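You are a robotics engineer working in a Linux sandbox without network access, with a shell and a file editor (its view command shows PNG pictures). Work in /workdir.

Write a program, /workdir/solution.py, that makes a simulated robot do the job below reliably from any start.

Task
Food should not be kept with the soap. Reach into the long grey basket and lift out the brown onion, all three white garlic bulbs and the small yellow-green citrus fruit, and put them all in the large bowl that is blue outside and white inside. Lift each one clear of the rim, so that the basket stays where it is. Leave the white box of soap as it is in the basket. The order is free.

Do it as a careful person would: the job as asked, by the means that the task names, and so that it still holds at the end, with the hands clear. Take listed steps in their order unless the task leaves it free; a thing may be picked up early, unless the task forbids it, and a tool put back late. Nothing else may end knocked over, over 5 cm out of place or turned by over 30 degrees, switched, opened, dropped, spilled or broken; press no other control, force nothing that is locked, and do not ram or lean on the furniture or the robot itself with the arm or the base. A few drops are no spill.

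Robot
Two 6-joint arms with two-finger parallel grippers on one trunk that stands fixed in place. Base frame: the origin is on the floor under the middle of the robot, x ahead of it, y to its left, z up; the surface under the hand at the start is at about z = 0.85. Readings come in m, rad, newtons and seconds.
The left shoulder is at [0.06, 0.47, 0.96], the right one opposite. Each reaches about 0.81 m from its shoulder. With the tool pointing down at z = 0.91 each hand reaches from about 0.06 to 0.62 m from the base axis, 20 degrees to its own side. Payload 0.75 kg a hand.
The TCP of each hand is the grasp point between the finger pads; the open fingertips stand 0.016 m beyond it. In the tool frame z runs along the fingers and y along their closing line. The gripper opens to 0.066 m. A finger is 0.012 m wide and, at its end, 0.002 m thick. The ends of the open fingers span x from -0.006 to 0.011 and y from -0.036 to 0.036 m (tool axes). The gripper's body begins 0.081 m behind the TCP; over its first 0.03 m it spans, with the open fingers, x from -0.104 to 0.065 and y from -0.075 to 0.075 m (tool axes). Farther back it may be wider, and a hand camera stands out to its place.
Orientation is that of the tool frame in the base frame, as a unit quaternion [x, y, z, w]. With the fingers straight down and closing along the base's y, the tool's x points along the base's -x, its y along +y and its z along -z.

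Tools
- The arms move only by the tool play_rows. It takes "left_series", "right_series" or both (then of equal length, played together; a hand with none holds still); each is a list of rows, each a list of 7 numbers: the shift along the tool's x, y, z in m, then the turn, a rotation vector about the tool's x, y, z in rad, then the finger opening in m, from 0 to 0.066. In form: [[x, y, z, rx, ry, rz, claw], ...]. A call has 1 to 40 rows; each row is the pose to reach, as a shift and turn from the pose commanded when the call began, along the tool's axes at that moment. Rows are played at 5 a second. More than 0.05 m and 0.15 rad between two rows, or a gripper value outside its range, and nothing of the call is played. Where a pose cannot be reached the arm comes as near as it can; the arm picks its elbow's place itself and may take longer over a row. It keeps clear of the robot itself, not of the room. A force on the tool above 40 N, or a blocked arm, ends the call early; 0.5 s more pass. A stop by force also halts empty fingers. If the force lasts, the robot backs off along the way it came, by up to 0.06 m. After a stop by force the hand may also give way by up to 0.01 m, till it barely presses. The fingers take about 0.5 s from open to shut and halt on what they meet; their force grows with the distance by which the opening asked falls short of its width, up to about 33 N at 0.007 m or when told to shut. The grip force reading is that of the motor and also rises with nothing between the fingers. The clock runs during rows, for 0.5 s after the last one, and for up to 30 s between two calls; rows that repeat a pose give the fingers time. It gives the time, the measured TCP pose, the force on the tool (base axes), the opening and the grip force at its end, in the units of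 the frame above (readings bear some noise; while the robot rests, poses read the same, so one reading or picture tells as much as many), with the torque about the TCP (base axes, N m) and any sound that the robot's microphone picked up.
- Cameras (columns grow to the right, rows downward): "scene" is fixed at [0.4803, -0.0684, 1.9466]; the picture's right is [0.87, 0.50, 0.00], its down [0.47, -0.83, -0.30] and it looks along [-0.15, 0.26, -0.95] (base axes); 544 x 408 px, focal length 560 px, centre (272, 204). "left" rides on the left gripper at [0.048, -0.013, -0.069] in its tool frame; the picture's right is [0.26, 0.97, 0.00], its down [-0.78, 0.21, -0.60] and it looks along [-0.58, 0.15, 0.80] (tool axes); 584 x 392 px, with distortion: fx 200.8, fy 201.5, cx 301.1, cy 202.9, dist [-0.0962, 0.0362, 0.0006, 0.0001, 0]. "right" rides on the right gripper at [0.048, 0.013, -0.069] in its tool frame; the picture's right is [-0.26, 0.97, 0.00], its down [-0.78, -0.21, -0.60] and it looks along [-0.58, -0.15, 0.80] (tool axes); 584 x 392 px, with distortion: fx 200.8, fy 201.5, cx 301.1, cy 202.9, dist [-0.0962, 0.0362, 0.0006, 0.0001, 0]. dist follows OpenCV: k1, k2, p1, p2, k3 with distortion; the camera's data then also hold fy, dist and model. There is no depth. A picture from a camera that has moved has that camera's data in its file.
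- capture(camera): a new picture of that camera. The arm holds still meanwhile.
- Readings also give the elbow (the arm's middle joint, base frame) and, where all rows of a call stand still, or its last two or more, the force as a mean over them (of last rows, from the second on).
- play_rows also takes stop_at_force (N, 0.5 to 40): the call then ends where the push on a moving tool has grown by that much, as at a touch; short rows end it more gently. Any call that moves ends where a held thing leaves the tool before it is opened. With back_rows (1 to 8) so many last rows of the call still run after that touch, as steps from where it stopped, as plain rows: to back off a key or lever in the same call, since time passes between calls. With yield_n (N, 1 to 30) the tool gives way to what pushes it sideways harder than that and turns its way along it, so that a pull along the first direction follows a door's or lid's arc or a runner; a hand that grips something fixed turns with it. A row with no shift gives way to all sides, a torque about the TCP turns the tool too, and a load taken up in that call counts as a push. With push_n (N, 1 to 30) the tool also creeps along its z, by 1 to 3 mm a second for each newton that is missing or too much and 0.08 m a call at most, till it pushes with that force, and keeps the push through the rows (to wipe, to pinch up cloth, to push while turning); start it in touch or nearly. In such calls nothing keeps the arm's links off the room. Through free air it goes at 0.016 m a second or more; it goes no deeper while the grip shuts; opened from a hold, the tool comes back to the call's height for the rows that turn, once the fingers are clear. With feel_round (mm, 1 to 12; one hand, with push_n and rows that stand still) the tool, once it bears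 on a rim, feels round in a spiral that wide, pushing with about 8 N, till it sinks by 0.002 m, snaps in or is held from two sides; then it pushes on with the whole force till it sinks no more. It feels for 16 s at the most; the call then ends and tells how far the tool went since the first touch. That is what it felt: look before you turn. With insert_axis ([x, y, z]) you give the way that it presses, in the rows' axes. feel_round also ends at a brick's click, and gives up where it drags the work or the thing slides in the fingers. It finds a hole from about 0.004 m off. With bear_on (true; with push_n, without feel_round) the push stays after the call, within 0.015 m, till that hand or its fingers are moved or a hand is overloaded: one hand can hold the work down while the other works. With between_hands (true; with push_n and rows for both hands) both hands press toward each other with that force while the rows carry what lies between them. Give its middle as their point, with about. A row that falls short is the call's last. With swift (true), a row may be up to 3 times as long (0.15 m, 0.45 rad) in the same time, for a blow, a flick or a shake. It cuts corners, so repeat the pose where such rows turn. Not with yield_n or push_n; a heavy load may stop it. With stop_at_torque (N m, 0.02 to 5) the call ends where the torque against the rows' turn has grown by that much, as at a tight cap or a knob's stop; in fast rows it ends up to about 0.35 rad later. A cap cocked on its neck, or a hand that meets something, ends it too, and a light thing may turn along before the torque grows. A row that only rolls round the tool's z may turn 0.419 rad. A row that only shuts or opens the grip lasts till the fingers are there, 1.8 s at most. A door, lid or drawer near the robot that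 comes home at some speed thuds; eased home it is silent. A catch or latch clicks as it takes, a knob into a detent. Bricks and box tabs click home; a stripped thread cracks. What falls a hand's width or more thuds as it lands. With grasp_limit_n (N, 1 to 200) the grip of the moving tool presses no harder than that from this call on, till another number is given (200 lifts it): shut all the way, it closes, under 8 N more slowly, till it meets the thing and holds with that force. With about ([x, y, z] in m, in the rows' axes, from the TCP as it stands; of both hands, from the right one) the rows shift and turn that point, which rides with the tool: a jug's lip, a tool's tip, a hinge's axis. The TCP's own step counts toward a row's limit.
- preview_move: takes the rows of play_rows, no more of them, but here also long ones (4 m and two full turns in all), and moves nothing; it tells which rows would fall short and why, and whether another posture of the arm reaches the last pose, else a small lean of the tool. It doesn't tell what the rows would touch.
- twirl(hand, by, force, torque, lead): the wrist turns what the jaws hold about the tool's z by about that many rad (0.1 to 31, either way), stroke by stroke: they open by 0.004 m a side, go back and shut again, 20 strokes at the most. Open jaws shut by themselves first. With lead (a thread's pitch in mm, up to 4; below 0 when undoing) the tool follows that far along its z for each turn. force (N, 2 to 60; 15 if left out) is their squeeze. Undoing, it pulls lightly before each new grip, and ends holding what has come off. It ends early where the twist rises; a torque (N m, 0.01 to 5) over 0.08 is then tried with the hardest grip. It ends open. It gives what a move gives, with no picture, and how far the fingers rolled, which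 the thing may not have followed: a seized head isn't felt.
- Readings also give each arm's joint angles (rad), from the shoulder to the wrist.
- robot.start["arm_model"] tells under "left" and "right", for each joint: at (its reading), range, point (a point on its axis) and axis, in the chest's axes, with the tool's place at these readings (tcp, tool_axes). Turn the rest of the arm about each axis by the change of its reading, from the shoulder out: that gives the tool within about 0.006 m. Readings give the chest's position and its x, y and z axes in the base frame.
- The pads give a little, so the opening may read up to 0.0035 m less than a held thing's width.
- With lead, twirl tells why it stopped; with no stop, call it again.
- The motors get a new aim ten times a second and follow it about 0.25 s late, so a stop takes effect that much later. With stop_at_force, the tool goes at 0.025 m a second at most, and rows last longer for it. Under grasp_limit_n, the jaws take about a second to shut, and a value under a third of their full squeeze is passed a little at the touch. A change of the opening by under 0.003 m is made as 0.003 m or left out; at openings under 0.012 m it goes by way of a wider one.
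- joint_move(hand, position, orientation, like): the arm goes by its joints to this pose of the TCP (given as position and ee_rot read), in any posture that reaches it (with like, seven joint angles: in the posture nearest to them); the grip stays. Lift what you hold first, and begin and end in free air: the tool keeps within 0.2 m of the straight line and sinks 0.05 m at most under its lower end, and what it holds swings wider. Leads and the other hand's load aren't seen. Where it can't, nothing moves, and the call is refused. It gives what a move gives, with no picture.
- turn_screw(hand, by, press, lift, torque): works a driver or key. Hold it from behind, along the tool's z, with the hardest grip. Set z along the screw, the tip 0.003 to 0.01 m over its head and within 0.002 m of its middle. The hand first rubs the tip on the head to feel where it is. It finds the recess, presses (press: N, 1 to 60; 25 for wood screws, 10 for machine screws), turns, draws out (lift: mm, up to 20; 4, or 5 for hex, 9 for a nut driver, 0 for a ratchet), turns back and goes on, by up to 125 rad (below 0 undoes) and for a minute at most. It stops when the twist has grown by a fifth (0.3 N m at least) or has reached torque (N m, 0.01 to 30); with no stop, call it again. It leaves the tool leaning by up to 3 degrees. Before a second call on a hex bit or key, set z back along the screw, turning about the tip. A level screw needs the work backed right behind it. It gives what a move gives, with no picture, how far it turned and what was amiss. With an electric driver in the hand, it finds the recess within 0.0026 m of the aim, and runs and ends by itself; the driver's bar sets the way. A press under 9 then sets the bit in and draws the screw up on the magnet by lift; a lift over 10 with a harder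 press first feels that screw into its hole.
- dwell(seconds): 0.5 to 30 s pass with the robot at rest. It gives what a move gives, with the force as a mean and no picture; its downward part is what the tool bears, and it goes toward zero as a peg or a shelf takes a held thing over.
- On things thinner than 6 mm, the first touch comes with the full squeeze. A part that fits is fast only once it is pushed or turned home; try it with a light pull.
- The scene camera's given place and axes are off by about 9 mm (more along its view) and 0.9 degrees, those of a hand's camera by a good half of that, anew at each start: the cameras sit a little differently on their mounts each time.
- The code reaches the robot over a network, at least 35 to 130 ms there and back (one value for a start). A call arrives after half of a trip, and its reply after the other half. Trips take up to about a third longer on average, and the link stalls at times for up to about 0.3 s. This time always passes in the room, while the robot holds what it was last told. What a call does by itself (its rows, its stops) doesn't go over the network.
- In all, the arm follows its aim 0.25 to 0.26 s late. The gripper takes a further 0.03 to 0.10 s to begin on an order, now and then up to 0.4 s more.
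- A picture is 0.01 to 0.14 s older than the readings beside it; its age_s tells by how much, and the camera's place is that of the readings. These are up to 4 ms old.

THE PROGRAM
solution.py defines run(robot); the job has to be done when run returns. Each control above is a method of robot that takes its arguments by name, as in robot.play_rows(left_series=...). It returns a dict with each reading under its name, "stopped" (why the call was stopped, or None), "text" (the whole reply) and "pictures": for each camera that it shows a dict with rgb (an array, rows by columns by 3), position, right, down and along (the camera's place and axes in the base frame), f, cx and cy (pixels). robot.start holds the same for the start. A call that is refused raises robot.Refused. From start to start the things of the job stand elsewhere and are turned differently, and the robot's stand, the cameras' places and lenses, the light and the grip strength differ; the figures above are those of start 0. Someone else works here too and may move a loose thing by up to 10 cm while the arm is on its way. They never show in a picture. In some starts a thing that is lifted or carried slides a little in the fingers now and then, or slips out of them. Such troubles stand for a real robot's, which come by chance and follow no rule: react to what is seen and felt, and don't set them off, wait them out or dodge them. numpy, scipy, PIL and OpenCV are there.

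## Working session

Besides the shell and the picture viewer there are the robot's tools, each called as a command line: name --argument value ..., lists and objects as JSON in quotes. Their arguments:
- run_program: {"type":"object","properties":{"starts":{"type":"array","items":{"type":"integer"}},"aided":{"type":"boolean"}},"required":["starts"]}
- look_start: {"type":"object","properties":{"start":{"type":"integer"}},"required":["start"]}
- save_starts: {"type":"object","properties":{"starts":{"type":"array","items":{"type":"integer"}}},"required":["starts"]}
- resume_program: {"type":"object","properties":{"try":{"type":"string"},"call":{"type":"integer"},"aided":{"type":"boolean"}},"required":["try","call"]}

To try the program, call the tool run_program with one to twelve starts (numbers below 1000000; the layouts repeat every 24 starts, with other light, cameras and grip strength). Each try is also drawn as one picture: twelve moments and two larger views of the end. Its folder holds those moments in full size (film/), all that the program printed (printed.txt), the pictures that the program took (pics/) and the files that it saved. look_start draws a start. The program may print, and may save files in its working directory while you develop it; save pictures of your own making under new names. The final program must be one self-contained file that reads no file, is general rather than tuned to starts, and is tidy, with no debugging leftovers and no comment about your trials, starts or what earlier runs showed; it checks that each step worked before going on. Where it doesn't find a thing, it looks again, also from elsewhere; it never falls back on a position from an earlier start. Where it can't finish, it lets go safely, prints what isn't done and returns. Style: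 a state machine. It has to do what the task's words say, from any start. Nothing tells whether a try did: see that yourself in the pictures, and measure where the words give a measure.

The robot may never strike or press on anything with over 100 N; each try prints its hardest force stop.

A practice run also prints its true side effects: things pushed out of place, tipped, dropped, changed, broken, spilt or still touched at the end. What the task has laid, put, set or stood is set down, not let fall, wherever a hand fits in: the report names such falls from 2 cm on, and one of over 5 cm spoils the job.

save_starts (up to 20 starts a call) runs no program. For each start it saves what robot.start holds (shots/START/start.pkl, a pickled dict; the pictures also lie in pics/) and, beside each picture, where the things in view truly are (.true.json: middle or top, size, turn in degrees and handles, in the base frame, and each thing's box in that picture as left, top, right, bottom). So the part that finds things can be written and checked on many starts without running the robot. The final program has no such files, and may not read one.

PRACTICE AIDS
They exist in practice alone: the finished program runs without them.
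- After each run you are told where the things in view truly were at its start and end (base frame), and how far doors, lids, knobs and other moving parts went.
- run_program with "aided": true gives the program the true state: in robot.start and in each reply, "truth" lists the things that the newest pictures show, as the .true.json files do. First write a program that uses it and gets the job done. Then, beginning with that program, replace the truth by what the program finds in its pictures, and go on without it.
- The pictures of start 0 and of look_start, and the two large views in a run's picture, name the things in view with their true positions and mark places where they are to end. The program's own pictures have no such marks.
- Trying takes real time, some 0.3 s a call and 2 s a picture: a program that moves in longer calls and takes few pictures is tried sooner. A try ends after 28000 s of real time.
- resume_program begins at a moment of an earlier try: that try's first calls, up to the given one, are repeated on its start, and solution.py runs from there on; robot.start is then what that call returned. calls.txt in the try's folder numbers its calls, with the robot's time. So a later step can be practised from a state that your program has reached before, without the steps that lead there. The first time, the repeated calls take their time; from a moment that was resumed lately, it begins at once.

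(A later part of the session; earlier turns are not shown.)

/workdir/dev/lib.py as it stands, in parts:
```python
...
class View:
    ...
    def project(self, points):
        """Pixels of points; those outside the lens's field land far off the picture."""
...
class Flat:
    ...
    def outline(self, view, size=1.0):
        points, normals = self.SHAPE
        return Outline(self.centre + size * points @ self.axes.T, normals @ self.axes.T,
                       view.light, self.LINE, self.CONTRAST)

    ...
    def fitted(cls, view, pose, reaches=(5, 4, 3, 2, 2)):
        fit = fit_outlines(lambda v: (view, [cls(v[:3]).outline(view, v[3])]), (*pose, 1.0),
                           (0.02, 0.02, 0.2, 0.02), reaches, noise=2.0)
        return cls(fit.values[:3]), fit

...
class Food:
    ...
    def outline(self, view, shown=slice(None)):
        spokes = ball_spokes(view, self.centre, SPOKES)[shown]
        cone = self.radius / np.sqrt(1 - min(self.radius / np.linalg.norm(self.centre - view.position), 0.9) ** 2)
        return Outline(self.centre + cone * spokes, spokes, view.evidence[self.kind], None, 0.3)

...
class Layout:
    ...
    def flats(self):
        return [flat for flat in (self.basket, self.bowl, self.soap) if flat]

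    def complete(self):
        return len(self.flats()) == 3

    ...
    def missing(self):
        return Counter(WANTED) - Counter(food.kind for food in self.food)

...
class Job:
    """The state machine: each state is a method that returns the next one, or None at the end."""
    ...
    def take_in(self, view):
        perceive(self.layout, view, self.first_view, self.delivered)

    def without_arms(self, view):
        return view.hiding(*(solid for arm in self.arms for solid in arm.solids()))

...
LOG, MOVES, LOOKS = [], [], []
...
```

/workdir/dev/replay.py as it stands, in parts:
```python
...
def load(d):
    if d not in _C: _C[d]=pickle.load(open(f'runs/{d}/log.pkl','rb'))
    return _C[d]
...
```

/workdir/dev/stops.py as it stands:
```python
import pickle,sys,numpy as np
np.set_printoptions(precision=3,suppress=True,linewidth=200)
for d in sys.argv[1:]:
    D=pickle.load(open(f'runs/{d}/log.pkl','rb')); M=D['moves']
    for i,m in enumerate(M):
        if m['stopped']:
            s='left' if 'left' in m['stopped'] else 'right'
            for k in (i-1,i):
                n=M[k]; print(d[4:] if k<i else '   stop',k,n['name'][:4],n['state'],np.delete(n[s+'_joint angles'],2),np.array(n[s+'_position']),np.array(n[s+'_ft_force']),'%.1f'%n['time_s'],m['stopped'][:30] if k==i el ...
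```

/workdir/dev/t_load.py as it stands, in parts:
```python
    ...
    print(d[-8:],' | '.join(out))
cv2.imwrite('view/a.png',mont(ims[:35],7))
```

```bash
cd /workdir && python3 dev/brief.py 028_start252 028_start254 028_start255 028_start256 028_start258 028_start260 028_start262 | cut -c1-170; python3 dev/stops.py $(ls runs | grep '^028') | grep "   stop" | cut -c1-120; grep -h "^left\|^right\|  clear" runs/028_start256/debug.txt; cat dev/moved.py
```

```text
028_start252 
  Lc cal.96 a.91/11 a.94/6 m-0,0,-0 m1,0,3 m1,-0,-0 w27 a.94/6 c4 f14 t54 at-1,1,-7,27 INSIST 
  Lg a.74/7 m-1,2,-1 m1,1,0 m2,0,1 w40 a.98/8 c4 f12 t56 at0,3,-3,40 
  Lg a.77/8 m1,2,0 m1,2,1 m-0,1,2 w41 a.96/8 c3 f17 t53 at-2,1,-11,41 
  Lg a.83/10 m2,-3,-7 m1,-0,-0 m1,-0,1 w41 a.94/10 c3 f16 t49 at-1,1,-2,41 
  Lo a.00/7 m1,-4,-16 m-1,-1,0 m1,-0,1 w54 a.91/7 c6 f25 t46 at-0,-1,5,54 at-1,0,-3,54 INSIST FINISH
028_start254 
  Lc cal.97 a.93/13 a.78/2 m1,-2,2 m2,-0,-2 m-0,-1,1 w27 a.89/2 c4 f19 t56 at-1,-1,8,27 at-2,0,-13,27 
  Lg a.87/2 m-0,1,0 m-0,-1,-0 m1,1,-1 w39 a.86/4 c4 f16 t56 at-0,0,-3,39 
  Lg a.82/3 m2,-1,-1 m1,-1,0 m1,-0,2 w41 a.84/4 c3 f20 t51 at0,1,-5,41 
  Lg a.91/4 m-1,1,-16 m-0,0,0 m0,1,3 w40 a.95/4 c3 f17 t54 at-2,2,-4,40 
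  Lo a.89/2 m-1,-2,1 m1,-0,0 w54 a.93/2 c4 f20 t51 at-2,-0,-2,54 INSIST FINISH
028_start255 
  Lc cal.93 a.99/17 a.84/6 m-2,-1,-4 m-1,-1,-1 m1,3,4 m-2,-2,-1 w27 a.86/2 c5 f5 t50 at-0,-0,-2,27 
  Lg a.80/2 m-1,0,-2 m-0,0,1 m1,-0,0 w39 a.85/3 c4 f6 t46 at-1,1,-4,39 INSIST 
  Lg a.81/2 m1,1,-2 m1,1,5 m-1,0,-1 w40 a.87/2 c3 f21 t56 at-1,1,-3,40 
  Lg a.94/6 m1,2,-13 m0,0,2 m0,-1,3 w40 a.90/6 c3 f18 t48 at0,0,-0,40 
  Lo a.90/4 m-2,-1,-1 m2,-0,2 w56 INSIST a.93/3 c3 f15 t41 at-2,-1,-7,56 FINISH
028_start256 
  Lc cal.96 a.94/18 a.84/10 m-0,1,1 m-1,-1,0 m2,1,0 w28 a.92/3 c10 f1 t16 at0,-2,-0,28 
  Lg a.82/6 m2,1,-2 m1,1,1 m1,-0,1 w40 a.93/4 c9 f1 t24 at-1,-1,0,40 
  Lg a.85/6 m-1,1,-1 m1,2,2 m-1,1,2 w39 a.94/6 c8 f2 t7 at-2,-0,6,37 
  Lg a.80/10 m0,1,-4 m2,1,1 m-0,-0,0 w41 a.99/9 c9 f1 t26 at-0,-0,5,41 
  Lo a.00/3 m2,-1,0 m0,0,1 w55 a.95/3 c9 f5 t19 at-0,1,-1,55 FINISH
028_start258 
  Rc cal.97 a.94/11 a.87/4 m1,-1,4 m-0,-1,1 m-1,0,-0 w28 a.91/5 c6 f11 t52 at0,-2,-4,28 
  Lg cal.72 a.93/16 a.71/7 m-2,1,2 m-2,2,1 m-1,2,2 w38 a.83/4 c4 f6 t51 at-2,-0,-1,37 
  Lg a.64/5 m-0,-0,-14 m-2,1,-4 m-2,0,0 w41 a.88/4 c3 f14 t46 at-2,0,-5,40 
  Lg a.83/6 m-0,-0,-3 m1,0,0 m2,1,0 w40 a.88/6 c3 f15 t57 at1,2,-4,40 
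  Ro a.96/10 m1,1,2 m0,2,6 w56 a.72/8 c4 f8 t59 at0,-1,2,56 FINISH
028_start260 
  Lc cal.89 a.96/12 a.76/4 m0,-2,-7 m-0,-1,-3 m1,1,-4 w27 a.82/4 c9 f1 t41 at-0,0,1,27 
  Lg a.84/4 m1,1,-1 m0,-0,-1 m1,-1,1 w40 a.84/4 c7 f2 t32 at-2,1,-3,40 
  Lg a.73/3 m0,1,1 m-0,-1,0 m2,1,1 w40 a.77/3 c6 f6 t39 at-0,1,-6,40 
  Lg a.93/4 m-1,2,1 m2,0,-1 m1,0,3 w40 a.95/2 c9 f7 t48 at-3,-0,-5,40 
  Ro cal.93 a.95/5 a.97/4 m2,-0,-2 m-0,3,5 m-2,-0,2 w54 a.89/4 c3 f5 t41 at-0,1,5,54 FINISH
028_start262 
  Rc cal.96 a.94/10 a.79/6 m0,2,-1 m0,-1,4 m2,2,-0 w27 a.98/8 c4 f14 t55 at-1,0,-4,27 INSIST 
  Lg cal.96 a.98/5 a.82/3 m0,1,-3 m-2,0,-4 m2,2,4 w40 a.91/4 c4 f8 t54 at-0,-1,-2,40 
  Lg a.72/2 m1,-0,-15 m-0,-0,-14 m0,1,1 w40 a.93/2 c3 f15 t47 at-1,1,-4,40 INSIST 
  Lg a.95/3 m3,-4,-14 m0,-1,2 m-0,1,-1 w41 a.94/2 c3 f15 t55 at0,1,-1,41 
  Ro a.71/6 m1,-0,-1 m1,-1,3 w56 a.96/8 c3 f13 t56 at-0,-1,-4,56 FINISH
   stop 20 play withdraw [ 0.656  1.091  0.515 -0.192  0.476  0.438] [0.679 0.016 0.938] [ 3.2 -3.   5.1] 41.9 stopped i
   stop 87 play withdraw [ 0.642  1.03   0.546 -0.113  0.688  0.274] [0.662 0.037 0.935] [ 5.  -3.6  5.6] 176.4 stopped 
   stop 52 play withdraw [ 0.548  1.049  0.59   0.141  0.733 -0.126] [0.672 0.074 0.896] [10.2 -6.2  5. ] 111.2 stopped 
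   stop 69 play withdraw [ 0.588  1.     0.559 -0.239  1.133  0.108] [0.642 0.133 0.9  ] [-30.1  19.6  -3. ] 145.4 stopp
   stop 71 join withdraw [ 0.586  0.813  0.552 -0.243  1.101  0.108] [0.647 0.132 1.034] [-25.7  17.4  -8. ] 148.1 stopp
   stop 86 play withdraw [0.565 0.963 0.529 0.    1.281 0.157] [0.61  0.121 0.92 ] [ 2.6 -1.8  3.5] 178.6 stopped in row
   stop 87 play withdraw [0.565 0.939 0.539 0.    1.271 0.157] [0.611 0.12  0.932] [-30.1  18.6  -5.9] 179.8 stopped in 
   stop 84 play withdraw [ 0.62   1.026  0.604 -0.058  0.536  0.377] [0.676 0.037 0.935] [-10.4   7.5   1.5] 177.8 stopp
   stop 39 join withdraw [ 0.426  0.901  0.536 -0.028  0.696  0.031] [0.734 0.168 1.033] [-31.5  13.9  -6. ] 81.7 stoppe
   stop 80 play lift [ 0.841  0.803  0.702 -0.028  1.253  0.262] [0.485 0.003 0.96 ] [-15.3  18.4  -7. ] 168.4 stopped i
   stop 20 play withdraw [ 0.574  1.075  0.543 -0.021  0.77  -0.009] [0.674 0.077 0.89 ] [-20.2  13.4   0.3] 44.6 stoppe
   stop 22 join withdraw [ 0.567  0.836  0.586 -0.028  0.735 -0.005] [0.674 0.083 1.051] [-15.3  10.7  -1.8] 47.7 stoppe
   stop 71 join withdraw [0.536 0.916 0.469 0.288 0.972 0.136] [0.645 0.067 1.016] [-26.1  15.6  -5.5] 154.5 stopped (le
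   stop 20 play withdraw [ 0.705  1.098  0.543 -0.038  0.496  0.126] [0.643 0.021 0.915] [-16.4 -13.8   1.4] 41.9 stoppe
   stop 57 play withdraw [ 0.716  1.037  0.56  -0.161  0.682  0.614] [ 0.631 -0.001  0.924] [ 1.7 -2.   4.5] 116.5 stopp
left citrus clear 6.8
  clear (7.1, 'short', 6.5, 'turn', array([ 1.,  0., -3.]))
left garlic clear 7.4
  clear (8.6, 'short', 4.1, 'turn', array([ 1.,  0., -1.]))
left garlic clear 9.0
  clear (9.3, 'short', 2.0, 'turn', array([ 0., -0.,  0.]))
left garlic clear 6.3
  clear (5.6, 'short', 8.3, 'turn', array([ 8., -3., 10.]))
left onion clear 8.1
  clear (8.4, 'short', 0.1, 'turn', array([-0.,  0.,  0.]))
import pickle,sys,numpy as np
def things(T):
    out={}
    for o in T or []:
        n=o['name']
        if n in('grey basket','laundry soap box') and 'centre' in o: out[n]=np.array(o['centre'])
        if n=='serving bowl' and 'top' in o: out[n]=np.array(o['top'])
    return out
for d in sys.argv[1:]:
    D=pickle.load(open(f'runs/{d}/log.pkl','rb')); last=things(D['start'].get('truth')); out=[]
    for i,l in enumerate(D['looks']):
        for n,p in things(l['truth']).items():
            if n in last and np.abs(p-last[n]).max()>.0015: out.append('%d %s %s: %s %s'%(i,l['state'],l['target'] and l['target'][0],n.split()[1],((p-last[n])*1e3).round().tolist()))
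            last[n]=p
    print(d,' | '.join(out))
```

run_program --starts '[256,249,254]' --aided true

```text
start 256: the program ran to its end; ended at 181 s after 152 calls; force stops 0; side effects: none; picture: runs/029_start256/film.png
truly, at the start (base frame, m): onion middle [0.336, 0.102, 0.88], turned -93.0 degrees; serving bowl top [0.601, 0.127, 0.858], turned 164.0 degrees; garlic bulb middle [0.309, 0.329, 0.869], turned 1.0 degrees; garlic bulb middle [0.301, 0.258, 0.87], turned -92.0 degrees; garlic bulb middle [0.36, 0.287, 0.871], turned -40.0 degrees; calamansi middle [0.352, 0.169, 0.867], turned -90.0 degrees; grey basket middle [0.33, 0.199, 0.885], turned -90.0 degrees; laundry soap box middle [0.295, 0.159, 0.884], turned -90.0 degrees
truly, at the end (base frame, m): onion middle [0.579, 0.169, 0.891], turned -132.0 degrees; serving bowl top [0.601, 0.127, 0.858], turned 164.0 degrees; garlic bulb middle [0.617, 0.147, 0.873], turned 161.0 degrees; garlic bulb middle [0.592, 0.104, 0.874], turned -110.0 degrees; garlic bulb middle [0.641, 0.113, 0.876], turned -41.0 degrees; calamansi middle [0.575, 0.134, 0.871], turned -109.0 degrees; grey basket middle [0.33, 0.199, 0.885], turned -90.0 degrees; laundry soap box middle [0.295, 0.16, 0.884], turned -91.0 degrees
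truly, parts that move: food waste caddy lid turns from 0 (shut) to 108 (open) degrees: -0 at the start, -0 to -0 on the way, -0 at the end; food waste caddy handle turns from -94 (shut) to 94 (open) degrees: -94 at the start, -94 to -94 on the way, -94 at the end
Done: the onion, the three garlic bulbs and the citrus fruit are in the bowl.

start 249: the program ran to its end; ended at 190 s after 165 calls; force stops 0; side effects: garlic bulb was let fall 3 cm into its place; picture: runs/029_start249/film.png
truly, at the start (base frame, m): onion middle [0.336, -0.016, 0.88], turned -93.0 degrees; serving bowl top [0.618, 0.011, 0.858], turned 15.0 degrees; garlic bulb middle [0.309, 0.211, 0.869], turned 1.0 degrees; garlic bulb middle [0.301, 0.14, 0.87], turned -92.0 degrees; garlic bulb middle [0.36, 0.169, 0.871], turned -40.0 degrees; calamansi middle [0.352, 0.051, 0.867], turned -90.0 degrees; grey basket middle [0.33, 0.081, 0.885], turned -90.0 degrees; laundry soap box middle [0.295, 0.041, 0.884], turned -90.0 degrees; serving bowl middle [0.618, 0.011, 0.9], turned 15.0 degrees
truly, at the end (base frame, m): onion middle [0.621, 0.055, 0.886], turned 168.0 degrees; serving bowl top [0.618, 0.011, 0.858], turned 15.0 degrees; garlic bulb middle [0.651, -0.016, 0.876], turned 28.0 degrees; garlic bulb middle [0.659, 0.019, 0.874], turned -108.0 degrees; garlic bulb middle [0.619, 0.013, 0.877], turned -50.0 degrees; calamansi middle [0.62, -0.023, 0.871], turned -40.0 degrees; grey basket middle [0.33, 0.078, 0.885], turned -90.0 degrees
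Done: the onion, the three garlic bulbs and the citrus fruit are in the bowl.

start 254: the program ran to its end; ended at 183 s after 153 calls; force stops 1, the hardest at 40 N; side effects: none; picture: runs/029_start254/film.png
truly, at the start (base frame, m): onion middle [0.436, 0.012, 0.88], turned -93.0 degrees; serving bowl top [0.679, 0.061, 0.858], turned 18.0 degrees; garlic bulb middle [0.409, 0.239, 0.869], turned 1.0 degrees; garlic bulb middle [0.401, 0.168, 0.87], turned -92.0 degrees; garlic bulb middle [0.46, 0.197, 0.871], turned -40.0 degrees; calamansi middle [0.452, 0.079, 0.867], turned -90.0 degrees; grey basket middle [0.43, 0.109, 0.885], turned -90.0 degrees; laundry soap box middle [0.395, 0.069, 0.884], turned -90.0 degrees
truly, at the end (base frame, m): onion middle [0.67, 0.034, 0.888], turned -107.0 degrees; serving bowl top [0.679, 0.061, 0.858], turned 18.0 degrees; garlic bulb middle [0.637, 0.05, 0.873], turned -63.0 degrees; garlic bulb middle [0.714, 0.035, 0.874], turned -112.0 degrees; garlic bulb middle [0.717, 0.073, 0.876], turned -66.0 degrees; calamansi middle [0.682, 0.076, 0.871], turned -36.0 degrees; grey basket middle [0.428, 0.109, 0.885], turned -89.0 degrees
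truly, parts that move: right pan cupboard door turns from 0 (shut) to 90 (open) degrees: 0 at the start, 0 to 0 on the way, 0 at the end; left pan cupboard door turns from 0 (shut) to 90 (open) degrees: 0 at the start, 0 to 0 on the way, 0 at the end
Done: the onion, the three garlic bulbs and the citrus fruit are in the bowl.
```

```bash
cd /workdir && python3 dev/moved.py 029_start256 029_start249 029_start254; python3 dev/brief.py 029_start249; python3 - <<'P'
import pickle,numpy as np
D=pickle.load(open('runs/029_start249/log.pkl','rb'))
for i,l in enumerate(D['looks']):
    if l['state'] in('set_down','survey') :
        T=l['truth'] or []
        print(i,l['state'],l['camera'],[(o['name'][:3],np.round(np.array(o['centre'])*1e3).astype(int).tolist()) for o in T if o['name'][:3] in('gar','oni','cal') and 'centre' in o and o['centre'][0]>.5])
P
```

```text
029_start256 
029_start249 23 carry garlic: basket [0.0, -4.0, 0.0] | 23 carry garlic: soap [0.0, -3.0, 0.0]
029_start254 31 carry garlic: basket [-2.0, 0.0, 0.0] | 38 carry onion: soap [-2.0, 2.0, 0.0]
029_start249 
  Lc cal.96 a.96/8 a.81/7 m0,-0,0 m-1,-1,2 m-0,-0,0 w28 a.90/8 c5 f1 t52 at0,-1,3,27 
  Lg a.84/9 m0,-1,1 m0,-1,0 m2,-1,1 w40 a.84/8 c4 f2 t49 at-1,-1,-0,39 
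  Lg a.81/8 m1,-1,0 m1,-1,2 m-0,-1,1 w40 a.88/10 c4 f10 t44 at-2,0,-1,40 
  Lg a.87/9 m1,-1,-7 m0,0,1 m-2,-1,0 w41 a.93/8 c4 f19 t61 at-3,-2,4,41 at-1,-2,9,41 
  Ro cal.84 a.98/4 a.88/13 m2,3,0 m-0,-1,5 w56 REFUSED a.71/12 c3 f17 t59 at-0,-1,5,56 at-1,-2,-4,56 FINISH
0 survey scene []
8 set_down scene [('cal', [652, -17, 1023])]
9 set_down left [('cal', [646, -12, 876])]
10 survey scene [('cal', [637, -26, 871])]
16 set_down scene [('gar', [654, 14, 1019]), ('cal', [637, -26, 871])]
17 set_down left [('gar', [648, 19, 878]), ('cal', [637, -26, 871])]
18 survey scene [('gar', [661, 13, 875]), ('cal', [637, -26, 871])]
24 set_down scene [('gar', [661, 13, 875]), ('gar', [628, 4, 1028]), ('cal', [637, -26, 871])]
25 set_down left [('gar', [661, 13, 875]), ('gar', [620, 7, 892]), ('cal', [637, -26, 871])]
26 survey scene [('gar', [661, 13, 875]), ('gar', [622, 10, 878]), ('cal', [637, -26, 871])]
32 set_down scene [('gar', [667, -21, 1024]), ('gar', [661, 13, 875]), ('gar', [622, 10, 878]), ('cal', [637, -26, 871])]
33 set_down left [('gar', [660, -21, 901]), ('gar', [661, 13, 875]), ('gar', [622, 10, 878]), ('cal', [637, -26, 871])]
34 set_down left [('gar', [662, -22, 906]), ('gar', [661, 13, 875]), ('gar', [622, 10, 878]), ('cal', [637, -26, 871])]
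35 survey scene [('gar', [651, -16, 876]), ('gar', [659, 19, 874]), ('gar', [620, 15, 877]), ('cal', [620, -23, 871])]
42 set_down scene [('oni', [621, 53, 1021]), ('gar', [651, -16, 876]), ('gar', [659, 19, 874]), ('gar', [620, 15, 877]), ('cal', [620, -23, 871])]
43 set_down right [('oni', [618, 49, 911]), ('gar', [651, -16, 876]), ('gar', [659, 19, 874]), ('gar', [620, 15, 877]), ('cal', [620, -23, 871])]
44 set_down right [('oni', [617, 49, 903]), ('gar', [651, -16, 876]), ('gar', [659, 19, 874]), ('gar', [620, 15, 877]), ('cal', [620, -23, 871])]
45 survey scene [('oni', [621, 55, 886]), ('gar', [651, -16, 876]), ('gar', [659, 19, 874]), ('gar', [619, 13, 877]), ('cal', [620, -23, 871])]
```

save_starts --starts '[1000,1001,1002,1003,1004,1005,1006,1007,1008,1009,1010,1011,1012,1013,1014,1015,1016,1017,1018,1019]'

```text
shots/1000: start.pkl, pics/000_scene.true.json, pics/000_right.true.json, pics/000_left.true.json
shots/1001: start.pkl, pics/000_scene.true.json, pics/000_right.true.json, pics/000_left.true.json
shots/1002: start.pkl, pics/000_scene.true.json, pics/000_right.true.json, pics/000_left.true.json
shots/1003: start.pkl, pics/000_scene.true.json, pics/000_right.true.json, pics/000_left.true.json
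shots/1004: start.pkl, pics/000_scene.true.json, pics/000_right.true.json, pics/000_left.true.json
shots/1005: start.pkl, pics/000_scene.true.json, pics/000_right.true.json, pics/000_left.true.json
shots/1006: start.pkl, pics/000_scene.true.json, pics/000_right.true.json, pics/000_left.true.json
shots/1007: start.pkl, pics/000_scene.true.json, pics/000_right.true.json, pics/000_left.true.json
shots/1008: start.pkl, pics/000_scene.true.json, pics/000_right.true.json, pics/000_left.true.json
shots/1009: start.pkl, pics/000_scene.true.json, pics/000_right.true.json, pics/000_left.true.json
shots/1010: start.pkl, pics/000_scene.true.json, pics/000_right.true.json, pics/000_left.true.json
shots/1011: start.pkl, pics/000_scene.true.json, pics/000_right.true.json, pics/000_left.true.json
shots/1012: start.pkl, pics/000_scene.true.json, pics/000_right.true.json, pics/000_left.true.json
shots/1013: start.pkl, pics/000_scene.true.json, pics/000_right.true.json, pics/000_left.true.json
shots/1014: start.pkl, pics/000_scene.true.json, pics/000_right.true.json, pics/000_left.true.json
shots/1015: start.pkl, pics/000_scene.true.json, pics/000_right.true.json, pics/000_left.true.json
shots/1016: start.pkl, pics/000_scene.true.json, pics/000_right.true.json, pics/000_left.true.json
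shots/1017: start.pkl, pics/000_scene.true.json, pics/000_right.true.json, pics/000_left.true.json
shots/1018: start.pkl, pics/000_scene.true.json, pics/000_right.true.json, pics/000_left.true.json
shots/1019: start.pkl, pics/000_scene.true.json, pics/000_right.true.json, pics/000_left.true.json
```

```bash
cd /workdir && cat dev/t_scene.py dev/base.py
```

```text
import sys,time; sys.path.insert(0,'dev')
from lib import *
import lib,pickle,json
from multiprocessing import Pool
def one(s):
    st=pickle.load(open(f'shots/{s}/start.pkl','rb')); v=View(st['pictures']['scene']); L=Layout(); lib.LOG.clear(); t=time.time()
    perceive(L,v,v)
    return '%d %s %s %s %.1fs'%(s,L.complete(),dict(L.missing()),' '.join(l.split()[0][0]+l.split()[-1] for l in lib.LOG),time.time()-t)
with Pool(2) as p: print(' | '.join(p.map(one,range(40))))
import numpy as np, cv2, pickle, time
from scipy.spatial.transform import Rotation as Ro
np.set_printoptions(precision=4,suppress=True,linewidth=200)
DOWN=np.diag([-1.,1,-1])
def rv(v): return Ro.from_rotvec(v).as_matrix()
class X:
    def __init__(s,robot):
        s.r=robot; s.last=robot.start; s.log=[]
        s.cmd={h:s.pose(h) for h in ('left','right')}
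        s.grip={'left':0.066,'right':0.066}
    def pose(s,h):
        return np.array(s.last[h+'_position']),Ro.from_quat(s.last[h+'_ee_rot']).as_matrix()
    def move(s,h,p,R,grip=None,step=0.03,turn=0.12,hold=0,**kw):
        p0,R0=s.cmd[h]
        if grip is not None: s.grip[h]=grip
        d=R0.T@(np.array(p)-p0); w=Ro.from_matrix(R0.T@R).as_rotvec()
        n=int(max(1,np.ceil(np.linalg.norm(d)/step),np.ceil(np.linalg.norm(w)/turn)))
        rows=[[*map(float,d*k/n),*map(float,w*k/n),s.grip[h]] for k in range(1,n+1)]
        rows+=[rows[-1]]*hold
        s.last=s.r.play_rows(**{h+'_series':rows},**kw)
        s.cmd[h]=(np.array(p,float),R)
        q,Q=s.pose(h)
        print(h,'t',s.last['time_s'],'cmd',np.array(p),'err mm',(q-p)*1000,'rot deg',np.degrees(Ro.from_matrix(Q@R.T).as_rotvec()).round(1),'F',s.last[h+'_ft_force'],'w',s.last[h+'_grip_width'],s.last['stopped'],list(s.last.get('pictures',{})))
        return s.last
    def shot(s,cam,tag=''):
        r=s.r.capture(camera=cam)
        s.log.append(dict(tag=tag,cam=cam,pic=r['pictures'][cam],read={k:v for k,v in s.last.items() if k not in('pictures',)},reply={k:v for k,v in r.items() if k!='pictures'}))
        return r
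    def save(s): pickle.dump(s.log,open('log.pkl','wb'))
```

save_starts --starts '[1020,1021,1022,1023,1024,1025,1026,1027,1028,1029,1030,1031,1032,1033,1034,1035,1036,1037,1038,1039]'

```text
shots/1020: start.pkl, pics/000_scene.true.json, pics/000_right.true.json, pics/000_left.true.json
shots/1021: start.pkl, pics/000_scene.true.json, pics/000_right.true.json, pics/000_left.true.json
shots/1022: start.pkl, pics/000_scene.true.json, pics/000_right.true.json, pics/000_left.true.json
shots/1023: start.pkl, pics/000_scene.true.json, pics/000_right.true.json, pics/000_left.true.json
shots/1024: start.pkl, pics/000_scene.true.json, pics/000_right.true.json, pics/000_left.true.json
shots/1025: start.pkl, pics/000_scene.true.json, pics/000_right.true.json, pics/000_left.true.json
shots/1026: start.pkl, pics/000_scene.true.json, pics/000_right.true.json, pics/000_left.true.json
shots/1027: start.pkl, pics/000_scene.true.json, pics/000_right.true.json, pics/000_left.true.json
shots/1028: start.pkl, pics/000_scene.true.json, pics/000_right.true.json, pics/000_left.true.json
shots/1029: start.pkl, pics/000_scene.true.json, pics/000_right.true.json, pics/000_left.true.json
shots/1030: start.pkl, pics/000_scene.true.json, pics/000_right.true.json, pics/000_left.true.json
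shots/1031: start.pkl, pics/000_scene.true.json, pics/000_right.true.json, pics/000_left.true.json
shots/1032: start.pkl, pics/000_scene.true.json, pics/000_right.true.json, pics/000_left.true.json
shots/1033: start.pkl, pics/000_scene.true.json, pics/000_right.true.json, pics/000_left.true.json
shots/1034: start.pkl, pics/000_scene.true.json, pics/000_right.true.json, pics/000_left.true.json
shots/1035: start.pkl, pics/000_scene.true.json, pics/000_right.true.json, pics/000_left.true.json
shots/1036: start.pkl, pics/000_scene.true.json, pics/000_right.true.json, pics/000_left.true.json
shots/1037: start.pkl, pics/000_scene.true.json, pics/000_right.true.json, pics/000_left.true.json
shots/1038: start.pkl, pics/000_scene.true.json, pics/000_right.true.json, pics/000_left.true.json
shots/1039: start.pkl, pics/000_scene.true.json, pics/000_right.true.json, pics/000_left.true.json
```

save_starts --starts '[1040,1041,1042,1043,1044,1045,1046,1047,1048,1049,1050,1051,1052,1053,1054,1055,1056,1057,1058,1059]'

```text
shots/1040: start.pkl, pics/000_scene.true.json, pics/000_right.true.json, pics/000_left.true.json
shots/1041: start.pkl, pics/000_scene.true.json, pics/000_right.true.json, pics/000_left.true.json
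shots/1042: start.pkl, pics/000_scene.true.json, pics/000_right.true.json, pics/000_left.true.json
shots/1043: start.pkl, pics/000_scene.true.json, pics/000_right.true.json, pics/000_left.true.json
shots/1044: start.pkl, pics/000_scene.true.json, pics/000_right.true.json, pics/000_left.true.json
shots/1045: start.pkl, pics/000_scene.true.json, pics/000_right.true.json, pics/000_left.true.json
shots/1046: start.pkl, pics/000_scene.true.json, pics/000_right.true.json, pics/000_left.true.json
shots/1047: start.pkl, pics/000_scene.true.json, pics/000_right.true.json, pics/000_left.true.json
shots/1048: start.pkl, pics/000_scene.true.json, pics/000_right.true.json, pics/000_left.true.json
shots/1049: start.pkl, pics/000_scene.true.json, pics/000_right.true.json, pics/000_left.true.json
shots/1050: start.pkl, pics/000_scene.true.json, pics/000_right.true.json, pics/000_left.true.json
shots/1051: start.pkl, pics/000_scene.true.json, pics/000_right.true.json, pics/000_left.true.json
shots/1052: start.pkl, pics/000_scene.true.json, pics/000_right.true.json, pics/000_left.true.json
shots/1053: start.pkl, pics/000_scene.true.json, pics/000_right.true.json, pics/000_left.true.json
shots/1054: start.pkl, pics/000_scene.true.json, pics/000_right.true.json, pics/000_left.true.json
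shots/1055: start.pkl, pics/000_scene.true.json, pics/000_right.true.json, pics/000_left.true.json
shots/1056: start.pkl, pics/000_scene.true.json, pics/000_right.true.json, pics/000_left.true.json
shots/1057: start.pkl, pics/000_scene.true.json, pics/000_right.true.json, pics/000_left.true.json
shots/1058: start.pkl, pics/000_scene.true.json, pics/000_right.true.json, pics/000_left.true.json
shots/1059: start.pkl, pics/000_scene.true.json, pics/000_right.true.json, pics/000_left.true.json
```

save_starts --starts '[1060,1061,1062,1063,1064,1065,1066,1067,1068,1069,1070,1071,1072,1073,1074,1075,1076,1077,1078,1079]'

```text
shots/1060: start.pkl, pics/000_scene.true.json, pics/000_right.true.json, pics/000_left.true.json
shots/1061: start.pkl, pics/000_scene.true.json, pics/000_right.true.json, pics/000_left.true.json
shots/1062: start.pkl, pics/000_scene.true.json, pics/000_right.true.json, pics/000_left.true.json
shots/1063: start.pkl, pics/000_scene.true.json, pics/000_right.true.json, pics/000_left.true.json
shots/1064: start.pkl, pics/000_scene.true.json, pics/000_right.true.json, pics/000_left.true.json
shots/1065: start.pkl, pics/000_scene.true.json, pics/000_right.true.json, pics/000_left.true.json
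shots/1066: start.pkl, pics/000_scene.true.json, pics/000_right.true.json, pics/000_left.true.json
shots/1067: start.pkl, pics/000_scene.true.json, pics/000_right.true.json, pics/000_left.true.json
shots/1068: start.pkl, pics/000_scene.true.json, pics/000_right.true.json, pics/000_left.true.json
shots/1069: start.pkl, pics/000_scene.true.json, pics/000_right.true.json, pics/000_left.true.json
shots/1070: start.pkl, pics/000_scene.true.json, pics/000_right.true.json, pics/000_left.true.json
shots/1071: start.pkl, pics/000_scene.true.json, pics/000_right.true.json, pics/000_left.true.json
shots/1072: start.pkl, pics/000_scene.true.json, pics/000_right.true.json, pics/000_left.true.json
shots/1073: start.pkl, pics/000_scene.true.json, pics/000_right.true.json, pics/000_left.true.json
shots/1074: start.pkl, pics/000_scene.true.json, pics/000_right.true.json, pics/000_left.true.json
shots/1075: start.pkl, pics/000_scene.true.json, pics/000_right.true.json, pics/000_left.true.json
shots/1076: start.pkl, pics/000_scene.true.json, pics/000_right.true.json, pics/000_left.true.json
shots/1077: start.pkl, pics/000_scene.true.json, pics/000_right.true.json, pics/000_left.true.json
shots/1078: start.pkl, pics/000_scene.true.json, pics/000_right.true.json, pics/000_left.true.json
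shots/1079: start.pkl, pics/000_scene.true.json, pics/000_right.true.json, pics/000_left.true.json
```

```bash
cd /workdir && cat > dev/t_scene.py <<'P'
import sys,time; sys.path.insert(0,'dev')
from lib import *
import lib,pickle,json
from multiprocessing import Pool
class R: pass
def one(s):
    st=pickle.load(open(f'shots/{s}/start.pkl','rb')); r=R(); r.start=st; job=Job(r); lib.LOG.clear()
    job.take_in(job.without_arms(job.first_view)); L=job.layout
    T=json.load(open(f'shots/{s}/pics/000_scene.true.json')); T=T['things'] if isinstance(T,dict) and 'things' in T else T
    err=[]
    for f in L.food:
        c=[np.array(o.get('centre',o.get('middle'))) for o in T if o['name'][:3]=={'citrus':'cal','garlic':'gar','onion':'oni'}[f.kind]]
        err.append(min([(f.centre-p)[:2] for p in c],key=np.linalg.norm) if c else np.full(2,np.nan))
    err=np.array(err).reshape(-1,2); spread=np.nanmax(np.linalg.norm(err-np.nanmedian(err,axis=0),axis=1)) if len(err) else 9
    sup=[round(f.fitted(job.first_view,f.pose)[1].support,2) for f in L.flats()]
    return s,L.complete(),dict(L.missing()),min([float(l.split()[-1]) for l in lib.LOG] or [0]),round(spread*1e3,1),round(np.linalg.norm(np.nanmedian(err,axis=0))*1e3),sup,round(float(job.first_view.grey.mean()))
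if __name__=='__main__':
    with Pool(2) as p: out=p.map(one,eval(sys.argv[1]))
    for o in out:
        if not o[1] or o[2] or o[3]<.75 or o[4]>6 or min(o[6])<.7: print(*o)
    print('max shift',max(o[5] for o in out),'grey',min(o[7] for o in out),max(o[7] for o in out))
P
python3 dev/t_scene.py "range(1000,1080)" 2>&1 | tail -40
```

```text
numpy/lib/_nanfunctions_impl.py:1214: RuntimeWarning: Mean of empty slice
  return np.nanmean(a, axis, out=out, keepdims=keepdims)
multiprocessing.pool.RemoteTraceback: 
"""
Traceback (most recent call last):
  File "/workdir/dev/t_scene.py", line 16, in one
    return s,L.complete(),dict(L.missing()),min([float(l.split()[-1]) for l in lib.LOG] or [0]),round(spread*1e3,1),round(np.linalg.norm(np.nanmedian(err,axis=0))*1e3),sup,round(float(job.first_view.grey.mean()))
                                                                                                                    ~~~~~^^^^^^^^^^^^^^^^^^^^^^^^^^^^^^^^^^^^^^^^^^^^^^
ValueError: cannot convert float NaN to integer
"""

The above exception was the direct cause of the following exception:

Traceback (most recent call last):
  File "/workdir/dev/t_scene.py", line 18, in <module>
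    with Pool(2) as p: out=p.map(one,eval(sys.argv[1]))
                           ~~~~~^^^^^^^^^^^^^^^^^^^^^^^
ValueError: cannot convert float NaN to integer
```

```bash
cd /workdir && sed -i 's/round(np.linalg.norm(np.nanmedian(err,axis=0))\*1e3)/round(np.nan_to_num(np.linalg.norm(np.nanmedian(err,axis=0)))*1e3)/; s/or min(o\[6\])<.7/or min(o[6] or [0])<.7/' dev/t_scene.py && python3 dev/t_scene.py "range(1000,1080)" 2>&1 | grep -v -i "warn\|nanmean" | sed 's/np.float64//g' | tail -40
```

```text
1002 True {} 0.77 4.1 16 [(0.91), (1.0), (0.64)] 74
1004 True {} 0.85 65.7 35 [(0.94), (1.0), (1.0)] 92
1011 True {} 0.83 65.5 40 [(1.0), (1.0), (0.99)] 91
1012 True {'onion': 1, 'garlic': 1} 0.81 2.2 12 [(0.76), (1.0), (0.72)] 97
1017 True {} 0.9 4.4 12 [(0.78), (0.6), (1.0)] 107
1030 True {} 0.88 3.0 15 [(0.95), (1.0), (0.65)] 81
1037 True {} 0.74 1.9 12 [(0.96), (1.0), (0.99)] 109
1054 True {} 0.96 5.5 17 [(0.69), (1.0), (0.98)] 108
1076 False {'citrus': 1, 'onion': 1, 'garlic': 3} 0 9000.0 0 [(0.55), (1.0)] 83
max shift 40 grey 64 109
```

```bash
cd /workdir && cat > dev/t_draw.py <<'P'
import sys; sys.path.insert(0,'dev')
from lib import *
import lib,pickle
class R: pass
ims=[]
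for s in eval(sys.argv[1]):
    st=pickle.load(open(f'shots/{s}/start.pkl','rb')); r=R(); r.start=st; job=Job(r); lib.LOG.clear()
    v=job.without_arms(job.first_view); job.take_in(v); L=job.layout
    im=cv2.resize(np.ascontiguousarray(st['pictures']['scene']['rgb'][...,::-1]),None,fx=1.25,fy=1.25,interpolation=cv2.INTER_CUBIC)
    for t in L.flats()+L.food:
        for p in v.project(t.outline(v).points)[::2]: cv2.circle(im,tuple(((p+.5)*1.25).astype(int)),0,(0,0,255),-1)
    c,_=cv2.findContours((v.hidden>0).astype(np.uint8),cv2.RETR_LIST,cv2.CHAIN_APPROX_SIMPLE); cv2.drawContours(im,[(k*1.25).astype(int) for k in c],-1,(0,255,0),1)
    cv2.putText(im,str(s),(5,20),0,.7,(0,255,255),2); ims.append(im); print(s,lib.LOG)
while len(ims)%2: ims.append(0*ims[0])
cv2.imwrite('view/a.png',np.vstack([np.hstack(ims[i:i+2]) for i in range(0,len(ims),2)]))
P
python3 dev/t_draw.py "[1004,1011,1012,1076]"
```

```text
1004 ['   citrus [319.2, -32.6, 867.0] 0.98', '   onion [309.4, -98.1, 879.2] 0.85', '   garlic [273.2, 128.4, 871.6] 1.00', '   garlic [266.6, 59.1, 871.6] 0.99', '   garlic [324.4, 88.9, 871.6] 0.92']
1011 ['   citrus [407.7, 50.8, 867.0] 0.95', '   onion [394.0, -17.6, 879.2] 0.83', '   garlic [363.6, 209.8, 871.6] 1.00', '   garlic [358.4, 140.9, 871.6] 0.98', '   garlic [412.4, 169.2, 871.6] 0.96']
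1012 ['   citrus [339.1, -34.9, 867.0] 0.81', '   garlic [290.6, 57.2, 871.6] 0.94', '   garlic [347.5, 85.5, 871.6] 0.93']
1076 []
```

View /workdir/view/a.png

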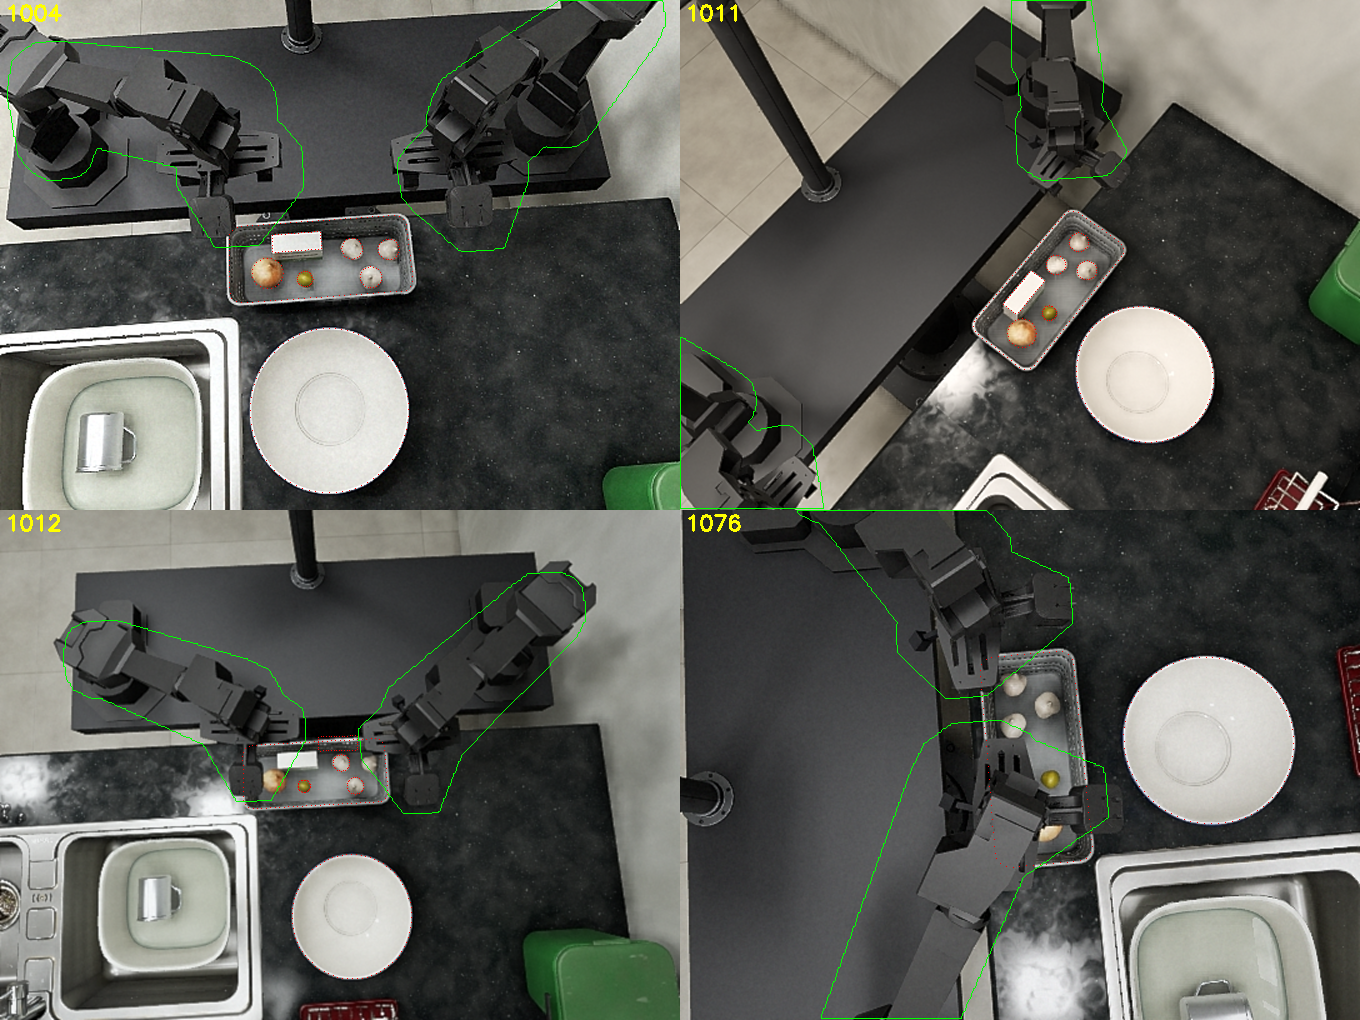

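run_program --starts '[1004,1011,1076,1002,1017,1030,1037]'

```text
start 1004: the program ran to its end; ended at 189 s after 161 calls; force stops 0; side effects: none; picture: runs/034_start1004/film.png
truly, at the start (base frame, m): onion middle [0.336, -0.088, 0.88], turned -93.0 degrees; serving bowl top [0.583, 0.008, 0.858], turned -104.0 degrees; garlic bulb middle [0.309, 0.139, 0.869], turned 1.0 degrees; garlic bulb middle [0.301, 0.068, 0.87], turned -92.0 degrees; garlic bulb middle [0.36, 0.097, 0.871], turned -40.0 degrees; calamansi middle [0.352, -0.021, 0.867], turned -90.0 degrees; grey basket middle [0.33, 0.009, 0.885], turned -90.0 degrees; laundry soap box middle [0.295, -0.031, 0.884], turned -90.0 degrees; serving bowl middle [0.583, 0.008, 0.9], turned -104.0 degrees
truly, at the end (base frame, m): onion middle [0.624, 0.022, 0.885], turned 128.0 degrees; serving bowl top [0.583, 0.008, 0.858], turned -105.0 degrees; garlic bulb middle [0.588, 0.007, 0.874], turned 22.0 degrees; garlic bulb middle [0.617, -0.019, 0.875], turned -136.0 degrees; garlic bulb middle [0.581, -0.035, 0.876], turned -67.0 degrees; calamansi middle [0.594, 0.037, 0.871], turned -57.0 degrees; grey basket middle [0.33, 0.009, 0.885], turned -90.0 degrees
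Done: the onion, the three garlic bulbs and the citrus fruit are in the bowl.

start 1011: the program ran to its end; ended at 175 s after 152 calls; force stops 0; side effects: none; picture: runs/034_start1011/film.png
truly, at the start (base frame, m): onion middle [0.356, 0.003, 0.88], turned -93.0 degrees; serving bowl top [0.589, 0.067, 0.858], turned 97.0 degrees; garlic bulb middle [0.329, 0.23, 0.869], turned 1.0 degrees; garlic bulb middle [0.321, 0.159, 0.87], turned -92.0 degrees; garlic bulb middle [0.38, 0.188, 0.871], turned -40.0 degrees; calamansi middle [0.372, 0.07, 0.867], turned -90.0 degrees; grey basket middle [0.35, 0.1, 0.885], turned -90.0 degrees; laundry soap box middle [0.315, 0.06, 0.884], turned -90.0 degrees; serving bowl middle [0.589, 0.067, 0.9], turned 97.0 degrees
truly, at the end (base frame, m): onion middle [0.573, 0.104, 0.886], turned -118.0 degrees; serving bowl top [0.589, 0.067, 0.858], turned 97.0 degrees; garlic bulb middle [0.621, 0.095, 0.873], turned 4.0 degrees; garlic bulb middle [0.572, 0.057, 0.874], turned -96.0 degrees; garlic bulb middle [0.621, 0.032, 0.878], turned -96.0 degrees; calamansi middle [0.605, 0.063, 0.871], turned -132.0 degrees; grey basket middle [0.35, 0.1, 0.885], turned -90.0 degrees
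truly, parts that move: right pan cupboard door turns from 0 (shut) to 90 (open) degrees: 0 at the start, 0 to 0 on the way, 0 at the end; left pan cupboard door turns from 0 (shut) to 90 (open) degrees: 0 at the start, 0 to 0 on the way, 0 at the end
Done: the onion, the three garlic bulbs and the citrus fruit are in the bowl.

start 1076: the program ran to its end; ended at 191 s after 161 calls; force stops 0; side effects: none; picture: runs/034_start1076/film.png
truly, at the start (base frame, m): onion middle [0.336, -0.088, 0.88], turned -93.0 degrees; serving bowl top [0.583, 0.008, 0.858], turned -104.0 degrees; garlic bulb middle [0.309, 0.139, 0.869], turned 1.0 degrees; garlic bulb middle [0.301, 0.068, 0.87], turned -92.0 degrees; garlic bulb middle [0.36, 0.097, 0.871], turned -40.0 degrees; calamansi middle [0.352, -0.021, 0.867], turned -90.0 degrees; grey basket middle [0.33, 0.009, 0.885], turned -90.0 degrees; laundry soap box middle [0.295, -0.031, 0.884], turned -90.0 degrees; serving bowl middle [0.583, 0.008, 0.9], turned -104.0 degrees
truly, at the end (base frame, m): onion middle [0.6, 0.048, 0.885], turned -160.0 degrees; serving bowl top [0.583, 0.008, 0.858], turned -105.0 degrees; garlic bulb middle [0.638, -0.009, 0.881], turned 84.0 degrees; garlic bulb middle [0.604, 0.005, 0.874], turned -114.0 degrees; garlic bulb middle [0.575, -0.024, 0.875], turned -57.0 degrees; calamansi middle [0.61, -0.027, 0.871], turned -92.0 degrees; grey basket middle [0.33, 0.009, 0.885], turned -90.0 degrees
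Done: the onion, the three garlic bulbs and the citrus fruit are in the bowl.

start 1002: the program ran to its end; ended at 194 s after 163 calls; force stops 0; side effects: garlic bulb was let fall 3 cm into its place; picture: runs/034_start1002/film.png
truly, at the start (base frame, m): onion middle [0.336, -0.116, 0.88], turned -93.0 degrees; serving bowl top [0.611, 0.001, 0.858], turned 158.0 degrees; garlic bulb middle [0.309, 0.111, 0.869], turned 1.0 degrees; garlic bulb middle [0.301, 0.04, 0.87], turned -92.0 degrees; garlic bulb middle [0.36, 0.069, 0.871], turned -40.0 degrees; calamansi middle [0.352, -0.05, 0.867], turned -90.0 degrees; grey basket middle [0.33, -0.019, 0.885], turned -90.0 degrees; laundry soap box middle [0.295, -0.059, 0.884], turned -90.0 degrees; serving bowl middle [0.611, 0.001, 0.9], turned 158.0 degrees
truly, at the end (base frame, m): onion middle [0.6, 0.041, 0.886], turned 161.0 degrees; serving bowl top [0.611, 0.001, 0.858], turned 158.0 degrees; garlic bulb middle [0.664, 0.019, 0.885], turned -97.0 degrees; garlic bulb middle [0.623, -0.04, 0.875], turned -97.0 degrees; garlic bulb middle [0.637, -0.001, 0.877], turned 0.0 degrees; calamansi middle [0.639, 0.035, 0.871], turned -87.0 degrees; grey basket middle [0.33, -0.019, 0.885], turned -90.0 degrees; laundry soap box middle [0.295, -0.059, 0.884], turned -90.0 degrees
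truly, parts that move: right pan cupboard door turns from 0 (shut) to 90 (open) degrees: 0 at the start, 0 to 0 on the way, 0 at the end
Done: the onion, the three garlic bulbs and the citrus fruit are in the bowl.

start 1017: the program ran to its end; ended at 185 s after 152 calls; force stops 0; side effects: none; picture: runs/034_start1017/film.png
truly, at the start (base frame, m): onion middle [0.336, -0.016, 0.88], turned -93.0 degrees; serving bowl top [0.618, 0.011, 0.858], turned 15.0 degrees; garlic bulb middle [0.309, 0.211, 0.869], turned 1.0 degrees; garlic bulb middle [0.301, 0.14, 0.87], turned -92.0 degrees; garlic bulb middle [0.36, 0.169, 0.871], turned -40.0 degrees; calamansi middle [0.352, 0.051, 0.867], turned -90.0 degrees; grey basket middle [0.33, 0.081, 0.885], turned -90.0 degrees; laundry soap box middle [0.295, 0.041, 0.884], turned -90.0 degrees; serving bowl middle [0.618, 0.011, 0.9], turned 15.0 degrees
truly, at the end (base frame, m): onion middle [0.657, -0.029, 0.895], turned -141.0 degrees; serving bowl top [0.618, 0.011, 0.858], turned 15.0 degrees; garlic bulb middle [0.628, 0.02, 0.873], turned 75.0 degrees; garlic bulb middle [0.62, -0.018, 0.874], turned -97.0 degrees; garlic bulb middle [0.659, 0.037, 0.879], turned -100.0 degrees; calamansi middle [0.66, 0.003, 0.871], turned -138.0 degrees; grey basket middle [0.33, 0.081, 0.885], turned -90.0 degrees; laundry soap box middle [0.294, 0.042, 0.884], turned -91.0 degrees
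truly, parts that move: right pan cupboard door turns from 0 (shut) to 90 (open) degrees: 0 at the start, 0 to 0 on the way, 0 at the end
Done: the onion, the three garlic bulbs and the citrus fruit are in the bowl.

start 1030: the program ran to its end; ended at 196 s after 171 calls; force stops 3, the hardest at 40 N; side effects: none; picture: runs/034_start1030/film.png
truly, at the start (base frame, m): onion middle [0.336, -0.158, 0.88], turned -93.0 degrees; serving bowl top [0.623, 0.005, 0.858], turned 16.0 degrees; garlic bulb middle [0.309, 0.069, 0.869], turned 1.0 degrees; garlic bulb middle [0.301, -0.002, 0.87], turned -92.0 degrees; garlic bulb middle [0.36, 0.027, 0.871], turned -40.0 degrees; calamansi middle [0.352, -0.092, 0.867], turned -90.0 degrees; grey basket middle [0.33, -0.061, 0.885], turned -90.0 degrees; laundry soap box middle [0.295, -0.101, 0.884], turned -90.0 degrees; serving bowl middle [0.623, 0.005, 0.9], turned 16.0 degrees
truly, at the end (base frame, m): onion middle [0.66, 0.025, 0.887], turned 145.0 degrees; serving bowl top [0.623, 0.005, 0.858], turned 16.0 degrees; garlic bulb middle [0.606, 0.02, 0.873], turned 68.0 degrees; garlic bulb middle [0.66, -0.023, 0.875], turned -112.0 degrees; garlic bulb middle [0.619, -0.036, 0.876], turned -68.0 degrees; calamansi middle [0.632, 0.052, 0.872], turned -107.0 degrees; grey basket middle [0.329, -0.061, 0.885], turned -90.0 degrees; laundry soap box middle [0.295, -0.101, 0.884], turned -90.0 degrees
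truly, parts that move: right pan cupboard door turns from 0 (shut) to 90 (open) degrees: 0 at the start, 0 to 0 on the way, 0 at the end
Done: the onion, the three garlic bulbs and the citrus fruit are in the bowl.

start 1037: the program ran to its end; ended at 207 s after 169 calls; force stops 6, the hardest at 40 N; side effects: none; picture: runs/034_start1037/film.png
truly, at the start (base frame, m): onion middle [0.336, 0.046, 0.88], turned -93.0 degrees; serving bowl top [0.683, 0.121, 0.858], turned -87.0 degrees; garlic bulb middle [0.309, 0.273, 0.869], turned 1.0 degrees; garlic bulb middle [0.301, 0.202, 0.87], turned -92.0 degrees; garlic bulb middle [0.36, 0.231, 0.871], turned -40.0 degrees; calamansi middle [0.352, 0.113, 0.867], turned -90.0 degrees; grey basket middle [0.33, 0.143, 0.885], turned -90.0 degrees; laundry soap box middle [0.295, 0.103, 0.884], turned -90.0 degrees
truly, at the end (base frame, m): onion middle [0.686, 0.161, 0.888], turned -103.0 degrees; serving bowl top [0.683, 0.121, 0.858], turned -87.0 degrees; garlic bulb middle [0.679, 0.111, 0.878], turned 65.0 degrees; garlic bulb middle [0.696, 0.079, 0.875], turned -89.0 degrees; garlic bulb middle [0.721, 0.129, 0.875], turned -39.0 degrees; calamansi middle [0.724, 0.1, 0.871], turned -87.0 degrees; grey basket middle [0.33, 0.143, 0.885], turned -90.0 degrees; laundry soap box middle [0.294, 0.104, 0.884], turned -91.0 degrees
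truly, parts that move: food waste caddy lid turns from 0 (shut) to 108 (open) degrees: -0 at the start, -0 to -0 on the way, -0 at the end; food waste caddy handle turns from -94 (shut) to 94 (open) degrees: -94 at the start, -94 to -94 on the way, -94 at the end
Done: the onion, the three garlic bulbs and the citrus fruit are in the bowl.
```

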